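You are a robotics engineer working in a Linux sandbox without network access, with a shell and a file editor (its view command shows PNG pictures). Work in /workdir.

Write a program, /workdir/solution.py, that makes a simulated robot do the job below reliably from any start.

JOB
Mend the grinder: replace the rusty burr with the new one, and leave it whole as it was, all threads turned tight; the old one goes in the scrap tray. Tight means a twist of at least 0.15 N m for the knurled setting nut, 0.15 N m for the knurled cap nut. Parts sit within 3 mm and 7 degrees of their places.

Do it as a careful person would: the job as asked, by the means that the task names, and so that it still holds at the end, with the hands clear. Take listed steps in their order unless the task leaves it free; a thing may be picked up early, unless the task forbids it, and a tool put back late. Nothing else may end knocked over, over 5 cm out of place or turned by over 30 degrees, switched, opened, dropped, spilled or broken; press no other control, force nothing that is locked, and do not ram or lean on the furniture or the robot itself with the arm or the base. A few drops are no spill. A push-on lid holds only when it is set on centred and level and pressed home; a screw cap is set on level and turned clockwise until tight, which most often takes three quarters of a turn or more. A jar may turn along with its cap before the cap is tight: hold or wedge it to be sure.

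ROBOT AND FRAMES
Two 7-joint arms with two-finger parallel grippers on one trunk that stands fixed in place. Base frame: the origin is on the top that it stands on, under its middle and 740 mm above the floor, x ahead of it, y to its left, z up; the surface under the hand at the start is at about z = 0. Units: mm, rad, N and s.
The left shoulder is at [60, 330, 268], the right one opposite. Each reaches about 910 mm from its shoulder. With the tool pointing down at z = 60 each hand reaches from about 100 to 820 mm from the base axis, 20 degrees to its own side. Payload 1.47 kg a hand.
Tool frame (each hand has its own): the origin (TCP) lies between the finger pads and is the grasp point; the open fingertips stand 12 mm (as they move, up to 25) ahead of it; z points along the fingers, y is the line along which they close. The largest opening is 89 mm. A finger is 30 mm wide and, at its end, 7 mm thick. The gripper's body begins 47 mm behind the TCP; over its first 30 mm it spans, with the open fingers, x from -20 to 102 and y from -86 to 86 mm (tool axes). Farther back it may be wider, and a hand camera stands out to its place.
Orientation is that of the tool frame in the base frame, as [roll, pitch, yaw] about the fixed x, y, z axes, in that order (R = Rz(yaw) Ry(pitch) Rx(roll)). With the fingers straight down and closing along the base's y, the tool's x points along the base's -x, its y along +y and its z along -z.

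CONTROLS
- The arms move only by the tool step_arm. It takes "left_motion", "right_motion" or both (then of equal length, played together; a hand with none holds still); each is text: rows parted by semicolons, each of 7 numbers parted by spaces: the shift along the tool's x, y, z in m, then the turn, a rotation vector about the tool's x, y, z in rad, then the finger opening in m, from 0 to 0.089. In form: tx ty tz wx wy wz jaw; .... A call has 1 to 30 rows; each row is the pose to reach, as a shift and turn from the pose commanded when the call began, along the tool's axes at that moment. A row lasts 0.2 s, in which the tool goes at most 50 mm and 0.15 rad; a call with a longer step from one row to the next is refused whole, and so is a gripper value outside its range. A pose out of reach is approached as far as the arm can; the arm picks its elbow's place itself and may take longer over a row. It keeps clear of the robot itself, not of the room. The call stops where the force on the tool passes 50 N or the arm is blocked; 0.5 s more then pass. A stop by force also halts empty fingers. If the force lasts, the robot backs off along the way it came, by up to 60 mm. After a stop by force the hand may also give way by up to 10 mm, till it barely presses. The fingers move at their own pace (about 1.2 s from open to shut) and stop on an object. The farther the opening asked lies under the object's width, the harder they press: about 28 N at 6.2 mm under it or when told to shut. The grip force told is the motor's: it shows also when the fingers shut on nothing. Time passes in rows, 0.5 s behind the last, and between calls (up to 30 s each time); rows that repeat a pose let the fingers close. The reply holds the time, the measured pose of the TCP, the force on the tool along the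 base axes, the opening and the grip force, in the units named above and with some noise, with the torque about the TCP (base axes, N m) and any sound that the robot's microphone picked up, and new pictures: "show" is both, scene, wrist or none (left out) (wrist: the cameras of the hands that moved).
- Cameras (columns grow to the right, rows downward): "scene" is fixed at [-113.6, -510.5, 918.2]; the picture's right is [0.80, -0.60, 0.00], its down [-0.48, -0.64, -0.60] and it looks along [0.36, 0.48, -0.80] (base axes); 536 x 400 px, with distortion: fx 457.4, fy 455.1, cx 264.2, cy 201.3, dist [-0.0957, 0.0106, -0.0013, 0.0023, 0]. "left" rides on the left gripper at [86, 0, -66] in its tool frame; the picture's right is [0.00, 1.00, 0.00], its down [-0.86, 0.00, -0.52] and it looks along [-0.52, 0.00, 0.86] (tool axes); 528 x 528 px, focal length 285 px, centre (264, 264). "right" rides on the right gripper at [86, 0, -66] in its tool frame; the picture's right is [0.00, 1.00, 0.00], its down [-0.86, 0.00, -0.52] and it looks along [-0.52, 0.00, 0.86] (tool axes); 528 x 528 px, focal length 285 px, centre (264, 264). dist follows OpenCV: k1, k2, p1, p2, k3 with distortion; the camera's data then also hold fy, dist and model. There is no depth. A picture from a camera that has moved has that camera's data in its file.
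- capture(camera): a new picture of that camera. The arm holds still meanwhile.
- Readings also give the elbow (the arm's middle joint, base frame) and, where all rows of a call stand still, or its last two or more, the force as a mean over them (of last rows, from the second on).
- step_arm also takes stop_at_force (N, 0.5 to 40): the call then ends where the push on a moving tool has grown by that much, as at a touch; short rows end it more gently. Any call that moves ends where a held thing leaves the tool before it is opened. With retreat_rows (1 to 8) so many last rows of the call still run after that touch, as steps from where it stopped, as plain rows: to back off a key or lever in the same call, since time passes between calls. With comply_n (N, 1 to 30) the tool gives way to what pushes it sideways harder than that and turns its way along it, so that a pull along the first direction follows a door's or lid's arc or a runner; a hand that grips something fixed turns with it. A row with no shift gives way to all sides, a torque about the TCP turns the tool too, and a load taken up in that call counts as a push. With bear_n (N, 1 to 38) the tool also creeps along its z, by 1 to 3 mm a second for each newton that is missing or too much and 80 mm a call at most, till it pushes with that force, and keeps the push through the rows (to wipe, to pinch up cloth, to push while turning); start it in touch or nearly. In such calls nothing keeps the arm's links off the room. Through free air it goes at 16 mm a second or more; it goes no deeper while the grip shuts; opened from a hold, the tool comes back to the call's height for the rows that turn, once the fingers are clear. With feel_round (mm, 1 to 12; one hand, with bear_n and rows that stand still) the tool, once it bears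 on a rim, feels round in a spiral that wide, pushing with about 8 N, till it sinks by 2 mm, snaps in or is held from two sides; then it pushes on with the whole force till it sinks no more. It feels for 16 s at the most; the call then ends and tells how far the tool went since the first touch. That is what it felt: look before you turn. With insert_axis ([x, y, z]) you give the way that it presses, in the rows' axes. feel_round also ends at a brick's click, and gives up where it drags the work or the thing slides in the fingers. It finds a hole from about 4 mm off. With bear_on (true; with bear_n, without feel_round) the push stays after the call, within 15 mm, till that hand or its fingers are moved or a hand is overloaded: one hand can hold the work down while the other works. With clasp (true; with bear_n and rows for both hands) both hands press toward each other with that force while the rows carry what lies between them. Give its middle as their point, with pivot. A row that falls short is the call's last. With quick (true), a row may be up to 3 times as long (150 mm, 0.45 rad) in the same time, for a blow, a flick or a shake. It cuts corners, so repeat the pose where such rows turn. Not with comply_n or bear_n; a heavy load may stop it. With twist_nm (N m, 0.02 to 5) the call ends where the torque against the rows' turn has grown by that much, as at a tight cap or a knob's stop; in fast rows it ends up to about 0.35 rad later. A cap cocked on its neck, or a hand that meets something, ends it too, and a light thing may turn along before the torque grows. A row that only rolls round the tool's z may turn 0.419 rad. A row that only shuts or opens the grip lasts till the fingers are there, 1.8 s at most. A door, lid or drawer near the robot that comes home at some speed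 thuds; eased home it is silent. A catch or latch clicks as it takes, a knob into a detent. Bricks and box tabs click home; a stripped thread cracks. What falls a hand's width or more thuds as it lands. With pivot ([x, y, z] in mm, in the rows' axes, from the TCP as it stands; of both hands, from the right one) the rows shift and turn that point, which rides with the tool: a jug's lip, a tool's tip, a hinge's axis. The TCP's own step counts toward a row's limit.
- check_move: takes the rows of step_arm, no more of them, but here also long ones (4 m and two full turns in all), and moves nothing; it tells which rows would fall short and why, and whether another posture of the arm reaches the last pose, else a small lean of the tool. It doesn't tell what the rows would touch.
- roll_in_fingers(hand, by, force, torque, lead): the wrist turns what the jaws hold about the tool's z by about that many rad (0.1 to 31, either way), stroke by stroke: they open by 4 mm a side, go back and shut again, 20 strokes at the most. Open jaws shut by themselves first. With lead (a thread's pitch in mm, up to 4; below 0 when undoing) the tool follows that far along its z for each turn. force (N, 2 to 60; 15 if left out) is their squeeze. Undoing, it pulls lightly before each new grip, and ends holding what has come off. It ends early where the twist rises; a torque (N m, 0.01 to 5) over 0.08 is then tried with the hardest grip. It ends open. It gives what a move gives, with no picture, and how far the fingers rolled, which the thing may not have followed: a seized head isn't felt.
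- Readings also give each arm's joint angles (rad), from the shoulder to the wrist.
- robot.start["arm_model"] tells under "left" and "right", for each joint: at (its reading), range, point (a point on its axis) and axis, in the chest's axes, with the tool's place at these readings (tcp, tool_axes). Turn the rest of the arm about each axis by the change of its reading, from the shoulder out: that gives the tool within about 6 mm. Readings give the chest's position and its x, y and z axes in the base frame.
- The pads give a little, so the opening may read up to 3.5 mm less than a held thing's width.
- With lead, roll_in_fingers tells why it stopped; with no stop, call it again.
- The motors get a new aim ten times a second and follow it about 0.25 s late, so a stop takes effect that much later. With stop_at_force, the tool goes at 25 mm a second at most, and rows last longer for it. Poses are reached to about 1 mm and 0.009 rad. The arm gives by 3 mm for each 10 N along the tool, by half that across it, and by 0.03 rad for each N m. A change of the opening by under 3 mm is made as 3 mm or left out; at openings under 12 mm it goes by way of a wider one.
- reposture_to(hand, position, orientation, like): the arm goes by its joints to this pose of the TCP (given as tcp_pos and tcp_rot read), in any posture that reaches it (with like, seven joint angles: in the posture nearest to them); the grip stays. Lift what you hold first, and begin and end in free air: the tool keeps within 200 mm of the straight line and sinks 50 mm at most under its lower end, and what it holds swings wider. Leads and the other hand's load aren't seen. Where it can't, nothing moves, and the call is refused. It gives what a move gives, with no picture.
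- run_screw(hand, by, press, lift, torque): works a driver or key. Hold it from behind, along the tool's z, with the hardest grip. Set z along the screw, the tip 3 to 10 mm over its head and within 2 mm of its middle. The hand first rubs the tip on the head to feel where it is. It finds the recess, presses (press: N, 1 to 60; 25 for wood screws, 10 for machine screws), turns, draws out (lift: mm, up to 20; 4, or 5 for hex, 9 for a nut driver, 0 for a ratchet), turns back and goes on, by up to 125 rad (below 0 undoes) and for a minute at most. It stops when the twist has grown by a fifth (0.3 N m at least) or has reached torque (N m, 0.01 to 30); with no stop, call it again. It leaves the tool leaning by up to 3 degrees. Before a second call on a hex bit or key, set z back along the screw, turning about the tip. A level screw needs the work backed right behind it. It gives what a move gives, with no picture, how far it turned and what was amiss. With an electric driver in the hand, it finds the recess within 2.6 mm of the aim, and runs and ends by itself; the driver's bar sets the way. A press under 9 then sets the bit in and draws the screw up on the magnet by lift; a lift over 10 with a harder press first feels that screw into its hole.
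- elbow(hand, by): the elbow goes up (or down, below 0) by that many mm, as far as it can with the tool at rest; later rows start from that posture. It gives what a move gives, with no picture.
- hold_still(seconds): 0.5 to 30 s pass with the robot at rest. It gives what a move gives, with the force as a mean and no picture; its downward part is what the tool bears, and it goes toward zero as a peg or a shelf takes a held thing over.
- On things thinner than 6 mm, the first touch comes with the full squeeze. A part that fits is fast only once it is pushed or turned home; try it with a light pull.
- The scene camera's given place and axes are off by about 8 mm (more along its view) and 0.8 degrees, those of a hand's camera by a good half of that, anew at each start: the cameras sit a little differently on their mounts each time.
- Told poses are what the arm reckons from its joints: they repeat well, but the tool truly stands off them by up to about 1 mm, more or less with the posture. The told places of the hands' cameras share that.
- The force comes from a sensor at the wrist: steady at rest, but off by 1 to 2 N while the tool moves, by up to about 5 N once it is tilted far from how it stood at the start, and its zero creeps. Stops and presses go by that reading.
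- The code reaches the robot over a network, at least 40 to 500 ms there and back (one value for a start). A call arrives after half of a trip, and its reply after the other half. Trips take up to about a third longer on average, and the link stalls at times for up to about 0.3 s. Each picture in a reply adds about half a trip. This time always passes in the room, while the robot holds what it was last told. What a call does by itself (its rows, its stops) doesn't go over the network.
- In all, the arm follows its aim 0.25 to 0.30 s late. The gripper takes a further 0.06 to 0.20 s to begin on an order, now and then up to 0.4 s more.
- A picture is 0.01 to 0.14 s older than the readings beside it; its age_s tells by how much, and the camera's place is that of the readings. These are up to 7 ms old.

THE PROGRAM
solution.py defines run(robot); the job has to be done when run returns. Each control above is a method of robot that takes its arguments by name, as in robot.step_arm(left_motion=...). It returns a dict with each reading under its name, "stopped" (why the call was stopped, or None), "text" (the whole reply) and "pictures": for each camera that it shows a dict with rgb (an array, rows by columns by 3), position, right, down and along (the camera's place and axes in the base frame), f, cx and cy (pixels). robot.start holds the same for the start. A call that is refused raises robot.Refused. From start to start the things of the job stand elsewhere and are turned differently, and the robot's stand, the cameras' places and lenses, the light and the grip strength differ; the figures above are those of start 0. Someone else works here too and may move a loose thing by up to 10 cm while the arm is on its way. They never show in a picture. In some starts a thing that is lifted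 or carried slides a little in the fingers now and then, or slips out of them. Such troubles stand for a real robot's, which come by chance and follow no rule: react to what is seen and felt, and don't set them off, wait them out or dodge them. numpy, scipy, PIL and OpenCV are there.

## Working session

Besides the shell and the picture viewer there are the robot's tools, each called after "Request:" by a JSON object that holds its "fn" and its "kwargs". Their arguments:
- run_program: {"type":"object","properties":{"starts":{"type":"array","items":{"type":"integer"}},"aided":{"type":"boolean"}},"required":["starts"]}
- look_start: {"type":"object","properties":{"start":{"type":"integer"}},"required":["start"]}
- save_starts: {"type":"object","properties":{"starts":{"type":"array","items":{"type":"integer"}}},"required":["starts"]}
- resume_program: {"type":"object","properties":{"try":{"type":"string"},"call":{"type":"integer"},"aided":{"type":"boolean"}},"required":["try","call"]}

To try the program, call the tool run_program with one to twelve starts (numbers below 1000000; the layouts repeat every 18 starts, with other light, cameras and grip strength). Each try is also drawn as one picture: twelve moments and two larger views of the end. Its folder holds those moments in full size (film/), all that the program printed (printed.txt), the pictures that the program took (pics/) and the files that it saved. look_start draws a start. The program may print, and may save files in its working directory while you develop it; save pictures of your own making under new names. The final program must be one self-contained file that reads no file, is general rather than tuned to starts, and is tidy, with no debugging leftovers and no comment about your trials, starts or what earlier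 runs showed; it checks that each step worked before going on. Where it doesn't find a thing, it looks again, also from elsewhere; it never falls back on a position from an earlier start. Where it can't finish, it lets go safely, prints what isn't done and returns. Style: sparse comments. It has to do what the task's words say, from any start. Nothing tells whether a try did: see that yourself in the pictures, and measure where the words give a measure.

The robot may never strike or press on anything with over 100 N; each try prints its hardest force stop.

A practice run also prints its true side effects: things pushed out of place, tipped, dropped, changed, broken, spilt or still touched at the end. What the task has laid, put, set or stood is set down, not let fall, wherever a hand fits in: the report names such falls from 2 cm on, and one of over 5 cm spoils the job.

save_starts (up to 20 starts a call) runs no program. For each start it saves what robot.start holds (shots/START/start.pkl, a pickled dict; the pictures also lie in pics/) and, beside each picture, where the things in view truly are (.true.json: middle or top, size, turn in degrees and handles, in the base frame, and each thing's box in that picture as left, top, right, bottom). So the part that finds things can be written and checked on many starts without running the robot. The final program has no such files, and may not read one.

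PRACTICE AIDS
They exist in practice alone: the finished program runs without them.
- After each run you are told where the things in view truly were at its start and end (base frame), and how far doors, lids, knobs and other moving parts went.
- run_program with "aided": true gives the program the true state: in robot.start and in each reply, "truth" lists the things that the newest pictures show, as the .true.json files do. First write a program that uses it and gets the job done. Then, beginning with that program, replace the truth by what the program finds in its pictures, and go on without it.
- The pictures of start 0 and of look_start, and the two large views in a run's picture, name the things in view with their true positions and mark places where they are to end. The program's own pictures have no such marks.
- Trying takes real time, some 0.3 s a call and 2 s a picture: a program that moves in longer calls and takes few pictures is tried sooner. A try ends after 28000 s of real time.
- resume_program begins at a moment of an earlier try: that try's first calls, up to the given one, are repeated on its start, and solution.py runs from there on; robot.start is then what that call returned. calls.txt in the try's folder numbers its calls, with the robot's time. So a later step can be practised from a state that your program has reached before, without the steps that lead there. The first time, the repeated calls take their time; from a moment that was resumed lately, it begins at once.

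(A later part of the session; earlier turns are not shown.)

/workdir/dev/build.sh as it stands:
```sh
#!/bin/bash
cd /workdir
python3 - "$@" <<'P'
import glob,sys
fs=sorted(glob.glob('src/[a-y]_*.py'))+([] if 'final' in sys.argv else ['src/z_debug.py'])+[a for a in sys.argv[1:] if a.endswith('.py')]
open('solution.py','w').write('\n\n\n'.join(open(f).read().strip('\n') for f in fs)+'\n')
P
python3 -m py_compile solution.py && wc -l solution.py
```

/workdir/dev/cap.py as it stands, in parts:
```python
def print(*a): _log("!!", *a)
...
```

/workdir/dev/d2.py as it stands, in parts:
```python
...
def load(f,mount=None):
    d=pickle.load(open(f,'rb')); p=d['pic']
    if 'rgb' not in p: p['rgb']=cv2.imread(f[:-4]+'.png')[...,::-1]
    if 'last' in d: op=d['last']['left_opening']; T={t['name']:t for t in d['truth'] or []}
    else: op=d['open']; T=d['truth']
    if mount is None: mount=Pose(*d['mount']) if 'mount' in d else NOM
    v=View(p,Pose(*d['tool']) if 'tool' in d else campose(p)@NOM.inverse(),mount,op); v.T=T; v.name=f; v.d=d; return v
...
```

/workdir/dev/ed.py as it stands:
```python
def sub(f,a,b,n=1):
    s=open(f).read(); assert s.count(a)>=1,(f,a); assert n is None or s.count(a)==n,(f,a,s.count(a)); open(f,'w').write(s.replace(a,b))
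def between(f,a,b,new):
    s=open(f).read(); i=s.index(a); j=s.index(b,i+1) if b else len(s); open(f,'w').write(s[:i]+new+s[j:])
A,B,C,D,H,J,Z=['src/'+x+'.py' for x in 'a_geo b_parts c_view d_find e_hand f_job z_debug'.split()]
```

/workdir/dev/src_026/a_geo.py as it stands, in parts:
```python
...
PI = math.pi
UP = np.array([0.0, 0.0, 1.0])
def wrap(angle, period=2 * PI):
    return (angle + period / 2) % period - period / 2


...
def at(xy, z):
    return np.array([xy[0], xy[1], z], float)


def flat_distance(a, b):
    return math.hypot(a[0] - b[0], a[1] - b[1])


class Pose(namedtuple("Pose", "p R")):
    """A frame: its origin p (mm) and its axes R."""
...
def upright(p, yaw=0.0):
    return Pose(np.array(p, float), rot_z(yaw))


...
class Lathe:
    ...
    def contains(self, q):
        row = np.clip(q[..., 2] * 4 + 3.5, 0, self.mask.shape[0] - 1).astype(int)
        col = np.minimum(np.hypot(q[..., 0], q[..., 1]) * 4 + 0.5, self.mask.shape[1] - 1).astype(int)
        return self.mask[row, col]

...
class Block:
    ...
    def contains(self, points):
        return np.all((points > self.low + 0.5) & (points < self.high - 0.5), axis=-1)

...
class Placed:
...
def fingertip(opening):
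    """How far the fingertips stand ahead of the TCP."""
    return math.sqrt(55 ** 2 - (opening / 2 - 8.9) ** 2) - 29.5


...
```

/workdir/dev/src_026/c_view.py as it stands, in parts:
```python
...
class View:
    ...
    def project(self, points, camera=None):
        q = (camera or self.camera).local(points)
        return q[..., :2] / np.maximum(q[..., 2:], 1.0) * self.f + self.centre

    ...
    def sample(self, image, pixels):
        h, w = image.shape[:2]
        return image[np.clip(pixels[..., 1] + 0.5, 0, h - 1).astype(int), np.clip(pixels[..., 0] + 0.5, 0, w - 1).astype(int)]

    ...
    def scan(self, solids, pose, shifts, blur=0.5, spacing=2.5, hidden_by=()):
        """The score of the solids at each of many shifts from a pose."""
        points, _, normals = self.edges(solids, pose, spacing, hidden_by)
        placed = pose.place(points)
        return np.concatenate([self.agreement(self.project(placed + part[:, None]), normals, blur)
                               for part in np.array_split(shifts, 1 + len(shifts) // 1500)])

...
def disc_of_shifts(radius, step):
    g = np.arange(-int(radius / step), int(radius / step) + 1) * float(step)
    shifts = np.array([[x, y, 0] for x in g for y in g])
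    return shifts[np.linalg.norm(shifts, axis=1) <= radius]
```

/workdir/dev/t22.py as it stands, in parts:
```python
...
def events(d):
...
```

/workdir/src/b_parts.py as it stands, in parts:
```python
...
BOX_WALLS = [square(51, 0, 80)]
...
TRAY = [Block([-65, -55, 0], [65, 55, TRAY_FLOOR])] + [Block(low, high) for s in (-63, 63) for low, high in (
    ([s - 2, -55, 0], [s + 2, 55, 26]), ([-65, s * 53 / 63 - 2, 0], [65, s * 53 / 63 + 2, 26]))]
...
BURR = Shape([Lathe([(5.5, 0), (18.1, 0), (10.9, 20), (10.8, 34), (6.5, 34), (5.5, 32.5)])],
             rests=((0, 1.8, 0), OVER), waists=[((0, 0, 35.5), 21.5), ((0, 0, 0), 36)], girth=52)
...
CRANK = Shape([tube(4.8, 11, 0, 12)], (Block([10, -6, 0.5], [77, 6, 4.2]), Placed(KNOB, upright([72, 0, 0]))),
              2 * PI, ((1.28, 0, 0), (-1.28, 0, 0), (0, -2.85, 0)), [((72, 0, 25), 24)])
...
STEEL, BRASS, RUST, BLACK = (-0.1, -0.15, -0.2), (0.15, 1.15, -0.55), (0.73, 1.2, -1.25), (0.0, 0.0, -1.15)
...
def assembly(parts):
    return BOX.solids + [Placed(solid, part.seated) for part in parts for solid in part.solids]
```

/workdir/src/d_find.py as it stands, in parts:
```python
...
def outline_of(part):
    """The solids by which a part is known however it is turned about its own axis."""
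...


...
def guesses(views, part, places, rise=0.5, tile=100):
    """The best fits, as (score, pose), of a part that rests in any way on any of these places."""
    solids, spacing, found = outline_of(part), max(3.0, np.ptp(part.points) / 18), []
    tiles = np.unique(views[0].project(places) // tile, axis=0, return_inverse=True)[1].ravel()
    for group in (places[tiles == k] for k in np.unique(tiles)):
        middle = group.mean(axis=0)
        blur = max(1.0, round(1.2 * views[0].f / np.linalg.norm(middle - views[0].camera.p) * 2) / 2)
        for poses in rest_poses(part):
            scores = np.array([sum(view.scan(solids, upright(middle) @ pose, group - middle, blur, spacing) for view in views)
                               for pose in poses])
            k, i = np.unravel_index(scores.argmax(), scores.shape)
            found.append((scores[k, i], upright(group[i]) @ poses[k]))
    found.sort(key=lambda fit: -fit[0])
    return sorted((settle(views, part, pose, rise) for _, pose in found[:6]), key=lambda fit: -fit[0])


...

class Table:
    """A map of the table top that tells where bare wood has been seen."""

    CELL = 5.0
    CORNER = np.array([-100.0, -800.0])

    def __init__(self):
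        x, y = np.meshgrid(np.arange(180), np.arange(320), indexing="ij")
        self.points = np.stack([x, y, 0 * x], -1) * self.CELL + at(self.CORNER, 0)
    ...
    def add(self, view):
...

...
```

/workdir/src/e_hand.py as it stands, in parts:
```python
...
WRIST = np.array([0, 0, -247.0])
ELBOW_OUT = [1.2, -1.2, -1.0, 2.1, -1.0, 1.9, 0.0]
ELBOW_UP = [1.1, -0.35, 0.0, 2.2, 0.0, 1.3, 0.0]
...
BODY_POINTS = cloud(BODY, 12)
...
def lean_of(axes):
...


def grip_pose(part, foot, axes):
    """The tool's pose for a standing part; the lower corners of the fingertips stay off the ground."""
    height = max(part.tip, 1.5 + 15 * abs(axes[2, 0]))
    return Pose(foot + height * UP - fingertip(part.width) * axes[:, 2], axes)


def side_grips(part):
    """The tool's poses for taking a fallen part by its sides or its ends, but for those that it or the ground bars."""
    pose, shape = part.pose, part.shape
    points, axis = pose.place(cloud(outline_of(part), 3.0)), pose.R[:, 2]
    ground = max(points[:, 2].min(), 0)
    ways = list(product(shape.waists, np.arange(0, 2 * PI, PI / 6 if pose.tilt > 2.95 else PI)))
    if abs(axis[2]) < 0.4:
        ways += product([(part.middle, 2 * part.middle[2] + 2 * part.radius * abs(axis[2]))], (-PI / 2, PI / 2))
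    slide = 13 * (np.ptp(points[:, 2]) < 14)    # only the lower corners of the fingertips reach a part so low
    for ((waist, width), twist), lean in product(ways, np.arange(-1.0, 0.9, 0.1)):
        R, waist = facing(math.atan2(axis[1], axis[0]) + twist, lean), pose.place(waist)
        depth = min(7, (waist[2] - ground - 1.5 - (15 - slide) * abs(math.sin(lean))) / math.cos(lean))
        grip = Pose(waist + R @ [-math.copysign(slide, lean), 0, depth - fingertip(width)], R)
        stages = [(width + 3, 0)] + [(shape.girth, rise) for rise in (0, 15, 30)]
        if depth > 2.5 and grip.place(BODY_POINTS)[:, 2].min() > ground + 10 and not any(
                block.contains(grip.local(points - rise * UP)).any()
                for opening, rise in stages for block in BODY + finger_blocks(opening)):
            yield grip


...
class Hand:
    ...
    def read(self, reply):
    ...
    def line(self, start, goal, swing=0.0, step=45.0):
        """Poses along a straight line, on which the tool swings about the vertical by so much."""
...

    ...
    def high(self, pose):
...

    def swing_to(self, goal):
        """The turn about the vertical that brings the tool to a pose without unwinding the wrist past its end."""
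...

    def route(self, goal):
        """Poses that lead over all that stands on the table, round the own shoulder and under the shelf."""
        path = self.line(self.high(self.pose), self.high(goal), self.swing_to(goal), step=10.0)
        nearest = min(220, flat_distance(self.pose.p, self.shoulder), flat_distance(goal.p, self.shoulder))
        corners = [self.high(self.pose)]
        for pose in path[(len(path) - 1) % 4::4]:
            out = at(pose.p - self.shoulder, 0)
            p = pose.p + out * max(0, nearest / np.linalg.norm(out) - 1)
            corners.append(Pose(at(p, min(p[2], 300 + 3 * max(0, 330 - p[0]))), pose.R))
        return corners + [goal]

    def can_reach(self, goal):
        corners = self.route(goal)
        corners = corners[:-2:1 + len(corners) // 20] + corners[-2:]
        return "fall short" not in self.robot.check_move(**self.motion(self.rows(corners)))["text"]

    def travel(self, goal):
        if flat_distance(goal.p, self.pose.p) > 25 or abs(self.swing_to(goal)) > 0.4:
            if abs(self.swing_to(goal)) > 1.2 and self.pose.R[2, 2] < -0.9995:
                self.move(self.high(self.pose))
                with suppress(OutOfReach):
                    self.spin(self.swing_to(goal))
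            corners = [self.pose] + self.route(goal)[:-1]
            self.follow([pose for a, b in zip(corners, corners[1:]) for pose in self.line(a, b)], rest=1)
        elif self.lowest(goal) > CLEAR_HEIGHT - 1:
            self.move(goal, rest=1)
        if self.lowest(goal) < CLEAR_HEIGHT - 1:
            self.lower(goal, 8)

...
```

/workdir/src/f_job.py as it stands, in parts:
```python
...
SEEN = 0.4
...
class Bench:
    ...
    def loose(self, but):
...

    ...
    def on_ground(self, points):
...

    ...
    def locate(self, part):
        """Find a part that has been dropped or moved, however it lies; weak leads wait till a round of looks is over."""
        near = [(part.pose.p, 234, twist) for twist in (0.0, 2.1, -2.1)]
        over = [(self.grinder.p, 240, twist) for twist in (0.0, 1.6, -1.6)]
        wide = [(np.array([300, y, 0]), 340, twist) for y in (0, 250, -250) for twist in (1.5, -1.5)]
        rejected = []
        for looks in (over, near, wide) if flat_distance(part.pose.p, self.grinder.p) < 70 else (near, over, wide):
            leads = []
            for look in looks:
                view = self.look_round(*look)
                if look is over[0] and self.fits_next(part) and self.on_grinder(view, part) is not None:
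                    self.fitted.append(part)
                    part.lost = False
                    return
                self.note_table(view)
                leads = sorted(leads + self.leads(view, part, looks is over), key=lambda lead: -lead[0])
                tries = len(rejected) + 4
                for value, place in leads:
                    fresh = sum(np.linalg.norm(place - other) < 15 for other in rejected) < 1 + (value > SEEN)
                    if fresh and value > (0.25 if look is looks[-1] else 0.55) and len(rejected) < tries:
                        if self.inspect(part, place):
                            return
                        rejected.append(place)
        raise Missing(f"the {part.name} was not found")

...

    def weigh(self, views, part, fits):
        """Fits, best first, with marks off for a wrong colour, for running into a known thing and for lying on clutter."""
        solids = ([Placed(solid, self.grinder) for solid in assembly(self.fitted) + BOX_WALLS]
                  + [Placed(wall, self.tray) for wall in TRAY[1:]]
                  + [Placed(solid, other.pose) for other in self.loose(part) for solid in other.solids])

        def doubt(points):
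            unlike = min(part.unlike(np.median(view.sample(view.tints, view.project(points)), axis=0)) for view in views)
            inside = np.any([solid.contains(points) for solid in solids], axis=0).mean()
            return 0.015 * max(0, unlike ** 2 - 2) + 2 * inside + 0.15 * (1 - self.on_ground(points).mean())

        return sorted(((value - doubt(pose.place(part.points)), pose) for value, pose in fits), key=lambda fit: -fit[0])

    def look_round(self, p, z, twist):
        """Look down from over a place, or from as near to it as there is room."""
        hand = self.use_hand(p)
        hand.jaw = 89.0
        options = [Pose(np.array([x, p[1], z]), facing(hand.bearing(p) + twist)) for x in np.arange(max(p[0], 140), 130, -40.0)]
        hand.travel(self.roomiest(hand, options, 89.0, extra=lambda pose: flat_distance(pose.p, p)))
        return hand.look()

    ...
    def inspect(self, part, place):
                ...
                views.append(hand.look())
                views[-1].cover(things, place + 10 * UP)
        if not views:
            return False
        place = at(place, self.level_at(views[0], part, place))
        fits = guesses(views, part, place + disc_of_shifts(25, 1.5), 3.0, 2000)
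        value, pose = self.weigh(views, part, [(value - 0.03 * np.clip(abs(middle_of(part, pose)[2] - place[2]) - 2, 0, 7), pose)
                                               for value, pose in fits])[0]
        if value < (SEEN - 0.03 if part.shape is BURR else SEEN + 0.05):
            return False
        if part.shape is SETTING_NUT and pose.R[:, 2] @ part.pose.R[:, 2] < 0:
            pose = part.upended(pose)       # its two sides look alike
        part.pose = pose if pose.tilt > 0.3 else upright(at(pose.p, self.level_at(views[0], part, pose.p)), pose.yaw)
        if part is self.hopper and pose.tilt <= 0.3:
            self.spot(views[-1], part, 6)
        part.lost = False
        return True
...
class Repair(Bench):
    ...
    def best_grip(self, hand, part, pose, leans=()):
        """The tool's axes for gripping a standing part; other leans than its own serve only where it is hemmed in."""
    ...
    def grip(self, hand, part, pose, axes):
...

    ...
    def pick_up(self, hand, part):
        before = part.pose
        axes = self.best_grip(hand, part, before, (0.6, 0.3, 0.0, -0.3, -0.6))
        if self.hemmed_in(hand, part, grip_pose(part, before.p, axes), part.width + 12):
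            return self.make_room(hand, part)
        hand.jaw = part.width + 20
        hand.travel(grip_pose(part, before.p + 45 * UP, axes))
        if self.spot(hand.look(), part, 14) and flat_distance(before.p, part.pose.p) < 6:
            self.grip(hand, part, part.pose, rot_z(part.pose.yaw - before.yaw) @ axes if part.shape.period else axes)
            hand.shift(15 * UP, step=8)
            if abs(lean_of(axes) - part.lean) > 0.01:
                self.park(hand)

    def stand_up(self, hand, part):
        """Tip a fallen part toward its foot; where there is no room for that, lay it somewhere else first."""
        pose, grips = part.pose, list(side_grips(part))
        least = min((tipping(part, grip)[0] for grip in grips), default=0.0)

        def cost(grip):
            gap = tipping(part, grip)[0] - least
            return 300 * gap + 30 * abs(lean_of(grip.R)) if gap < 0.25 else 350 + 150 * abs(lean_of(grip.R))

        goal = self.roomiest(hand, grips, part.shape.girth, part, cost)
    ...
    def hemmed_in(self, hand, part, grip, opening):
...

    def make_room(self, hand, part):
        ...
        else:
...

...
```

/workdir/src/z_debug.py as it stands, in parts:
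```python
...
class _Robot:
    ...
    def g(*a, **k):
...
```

```bash
cd /workdir; cat > /tmp/e2.py <<'P'
exec(open('dev/ed.py').read())
between(H,'def grip_pose','def side_grips','''def grip_pose(part, foot, axes):
    """The tool's pose for a standing part; leaning fingers take a low one with their lower corners."""
    slope = -axes[2, 0]
    slide = math.copysign(10, slope) if part.tip < 10 and abs(slope) > 0.2 else 0.0
    height = max(part.tip, 1.5 + 15 * abs(slope) - slide * slope)
    return Pose(foot + height * UP - axes @ [slide, 0, fingertip(part.width)], axes)


''')
sub(H,'''    ways = list(product(shape.waists, np.arange(0, 2 * PI, PI / 6 if pose.tilt > 2.95 else PI)))
''','''    ways = list(product(shape.waists, np.arange(0, 2 * PI, PI / 6 if abs(axis[2]) > 0.98 else PI)))
''')
sub(H,'''        if depth > 2.5 and grip.place(BODY_POINTS)[:, 2].min() > ground + 10 and not any(
''','''        droops = shape is CRANK and abs(R[:, 1] @ pose.R[:, 0]) < 0.7
        if depth > 2.5 and not droops and grip.place(BODY_POINTS)[:, 2].min() > ground + 10 and not any(
''')
between(H,'    def route(','    def can_reach','''    def route(self, goal):
        """Poses that lead over all that stands on the table, round the own shoulder, off the wall and under the shelf."""
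        ends = [self.high(self.pose), self.high(goal)]
        first, last = (Pose(np.minimum(pose.p, [OFF_WALL, math.inf, math.inf]), pose.R) for pose in ends)
        path = self.line(first, last, self.swing_to(goal), step=10.0)
        nearest = min(220, flat_distance(self.pose.p, self.shoulder), flat_distance(goal.p, self.shoulder))
        corners = [ends[0]] + [first] * bool(ends[0].p[0] > OFF_WALL)
        for pose in path[(len(path) - 1) % 4::4]:
            out = at(pose.p - self.shoulder, 0)
            p = pose.p + out * max(0, nearest / np.linalg.norm(out) - 1)
            corners.append(Pose(at(p, min(p[2], 300 + 3 * max(0, 330 - p[0]))), pose.R))
        return corners + [ends[1]] * bool(ends[1].p[0] > OFF_WALL) + [goal]

''')
sub(H,'and self.pose.R[2, 2] < -0.9995:','and self.pose.R[2, 2] < -0.9995 and self.pose.p[0] < OFF_WALL:')
sub(H,'''ELBOW_OUT = ''','''OFF_WALL = 465.0            # farther ahead the hand has no room to turn
ELBOW_OUT = ''')
sub(D,'for _, pose in found[:6])','for _, pose in found[:6 if spacing > 3 else 10])')
sub(D,'''class Table:''','''def echo(views, part, pose):
    """How well a part fits half its size away from a pose, as it does where the fit rests on some long edge."""
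    angles = np.linspace(0, 2 * PI, 100)
    ring = np.ptp(part.points) / 2 * np.c_[np.cos(angles), np.sin(angles), 0 * angles]
    return np.mean([view.scan(outline_of(part), pose, ring, spacing=1.5) for view in views], axis=0).max()


class Table:''')
between(J,'    def weigh(','    def look_round','''    def weigh(self, views, part, fits):
        """Fits, best first, with marks off for a wrong colour, an echo, running into a known thing and lying on clutter."""
        solids = ([Placed(solid, self.grinder) for solid in assembly(self.fitted) + BOX_WALLS]
                  + [Placed(wall, self.tray) for wall in TRAY[1:]]
                  + [Placed(solid, other.pose) for other in self.loose(part) for solid in other.solids])

        def doubt(pose):
            points = pose.place(part.points)
            unlike = min(part.unlike(np.median(view.sample(view.tints, view.project(points)), axis=0)) for view in views)
            inside = np.any([solid.contains(points) for solid in solids], axis=0).mean()
            return (0.015 * max(0, unlike ** 2 - 2) + 0.8 * max(0, echo(views, part, pose) - 0.18)
                    + 2 * inside + 0.15 * (1 - self.on_ground(points).mean()))

        return sorted(((value - doubt(pose), pose) for value, pose in fits), key=lambda fit: -fit[0])

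''')
sub(J,'if value < (SEEN - 0.03 if part.shape is BURR else SEEN + 0.05):','if value < (0.8 * SEEN if part.tint is STEEL else SEEN):      # steel mirrors the table')
sub(J,'(0.25 if look is looks[-1] else 0.55)','(0.2 if look is looks[-1] else 0.45)')
sub(J,'''        axes = self.best_grip(hand, part, before, (0.6, 0.3, 0.0, -0.3, -0.6))
        if self.hemmed_in(hand, part, grip_pose(part, before.p, axes), part.width + 12):
            return self.make_room(hand, part)
''','''        try:
            axes = self.best_grip(hand, part, before, (0.6, 0.3, 0.0, -0.3, -0.6))
        except OutOfReach:
            return self.stand_up(hand, part)
        if self.hemmed_in(hand, part, grip_pose(part, before.p, axes), part.width + 12):
            return self.stand_up(hand, part) if part is self.crank else self.make_room(hand, part)
''')
sub(J,'"""Tip a fallen part toward its foot; where there is no room for that, lay it somewhere else first."""','"""Take a part in any way that serves and set it down in the open, tipped toward its foot if there is room for that."""')
P
python3 /tmp/e2.py && dev/build.sh && cat > /tmp/t.py <<'P'
import sys; sys.argv=sys.argv[:1]
exec(open('dev/t22.py').read().split("if __name__=='__main__':\n    k")[0])
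n=0
for d in ['runs/028_start1','runs/028_start12','runs/026_start2','runs/026_start1','runs/026_start6']:
    seen=set()
    for e in events(d):
        if e['kind']=='I' and e['name'] in('crank','hopper') and e['t'] and (e['name'],e['t']['tilt']) not in seen:
            vs=[load(f) for f in e['looks']]; Jb=job(vs[0]); part=Jb.P[e['name']]
            if flat_distance(vs[0].tool.p,e['t']['centre'])>50: continue
            seen.add((e['name'],e['t']['tilt'])); t=time.time()
            place=at(vs[0].tool.p,0); g=guesses(vs,part,place+disc_of_shifts(12,1.5),3.0,2000); w=Jb.weigh(vs,part,g)
            print(d,e['name'],e['t']['tilt'],'raw %.2f'%g[0][0],'echo %.2f'%echo(vs,part,g[0][1]),['%.2f t%.0f'%(a,math.degrees(p.tilt)) for a,p in w[:2]],'%.0fs'%(time.time()-t),flush=True)
v=load('runs/028_start3/034_r.pkl'); Jb=job(v); c=Jb.crank; c.pose=upright([317,-53,0],-2.3)
G=list(side_grips(c)); print(len(G),sorted({round(math.degrees(wrap(g.yaw+2.3))) for g in G}),min(lean_of(g.R) for g in G),max(lean_of(g.R) for g in G))
P
timeout 500 python3 /tmp/t.py
```

```text
1866 solution.py
runs/028_start1 crank 163 raw 0.29 echo 0.19 ['0.27 t63', '0.26 t73'] 8s
runs/028_start1 crank 73 raw 0.77 echo 0.22 ['0.75 t73', '0.31 t4'] 8s
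runs/028_start1 crank 0 raw 0.76 echo 0.10 ['0.76 t1', '0.42 t167'] 8s
runs/028_start12 crank 9 raw 0.71 echo 0.10 ['0.71 t10', '0.28 t78'] 8s
runs/028_start12 crank 0 raw 0.73 echo 0.06 ['0.73 t0', '0.35 t62'] 10s
runs/028_start12 crank 90 raw 0.50 echo 0.11 ['0.50 t74', '0.43 t73'] 9s
runs/026_start2 hopper 0 raw 0.75 echo 0.09 ['0.75 t0', '0.25 t157'] 7s
runs/026_start2 crank 0 raw 0.81 echo 0.09 ['0.81 t1', '0.43 t161'] 7s
runs/026_start1 crank 163 raw 0.73 echo 0.10 ['0.73 t166', '0.58 t16'] 6s
runs/026_start1 hopper 0 raw 0.77 echo 0.04 ['0.76 t0', '0.25 t154'] 6s
102 [-108, -78, -48, 72, 102, 132] -1.0 0.5999999999999996
```

```bash
cd /workdir; cp -r src dev/src_029; dev/build.sh
```

```text
1866 solution.py
```

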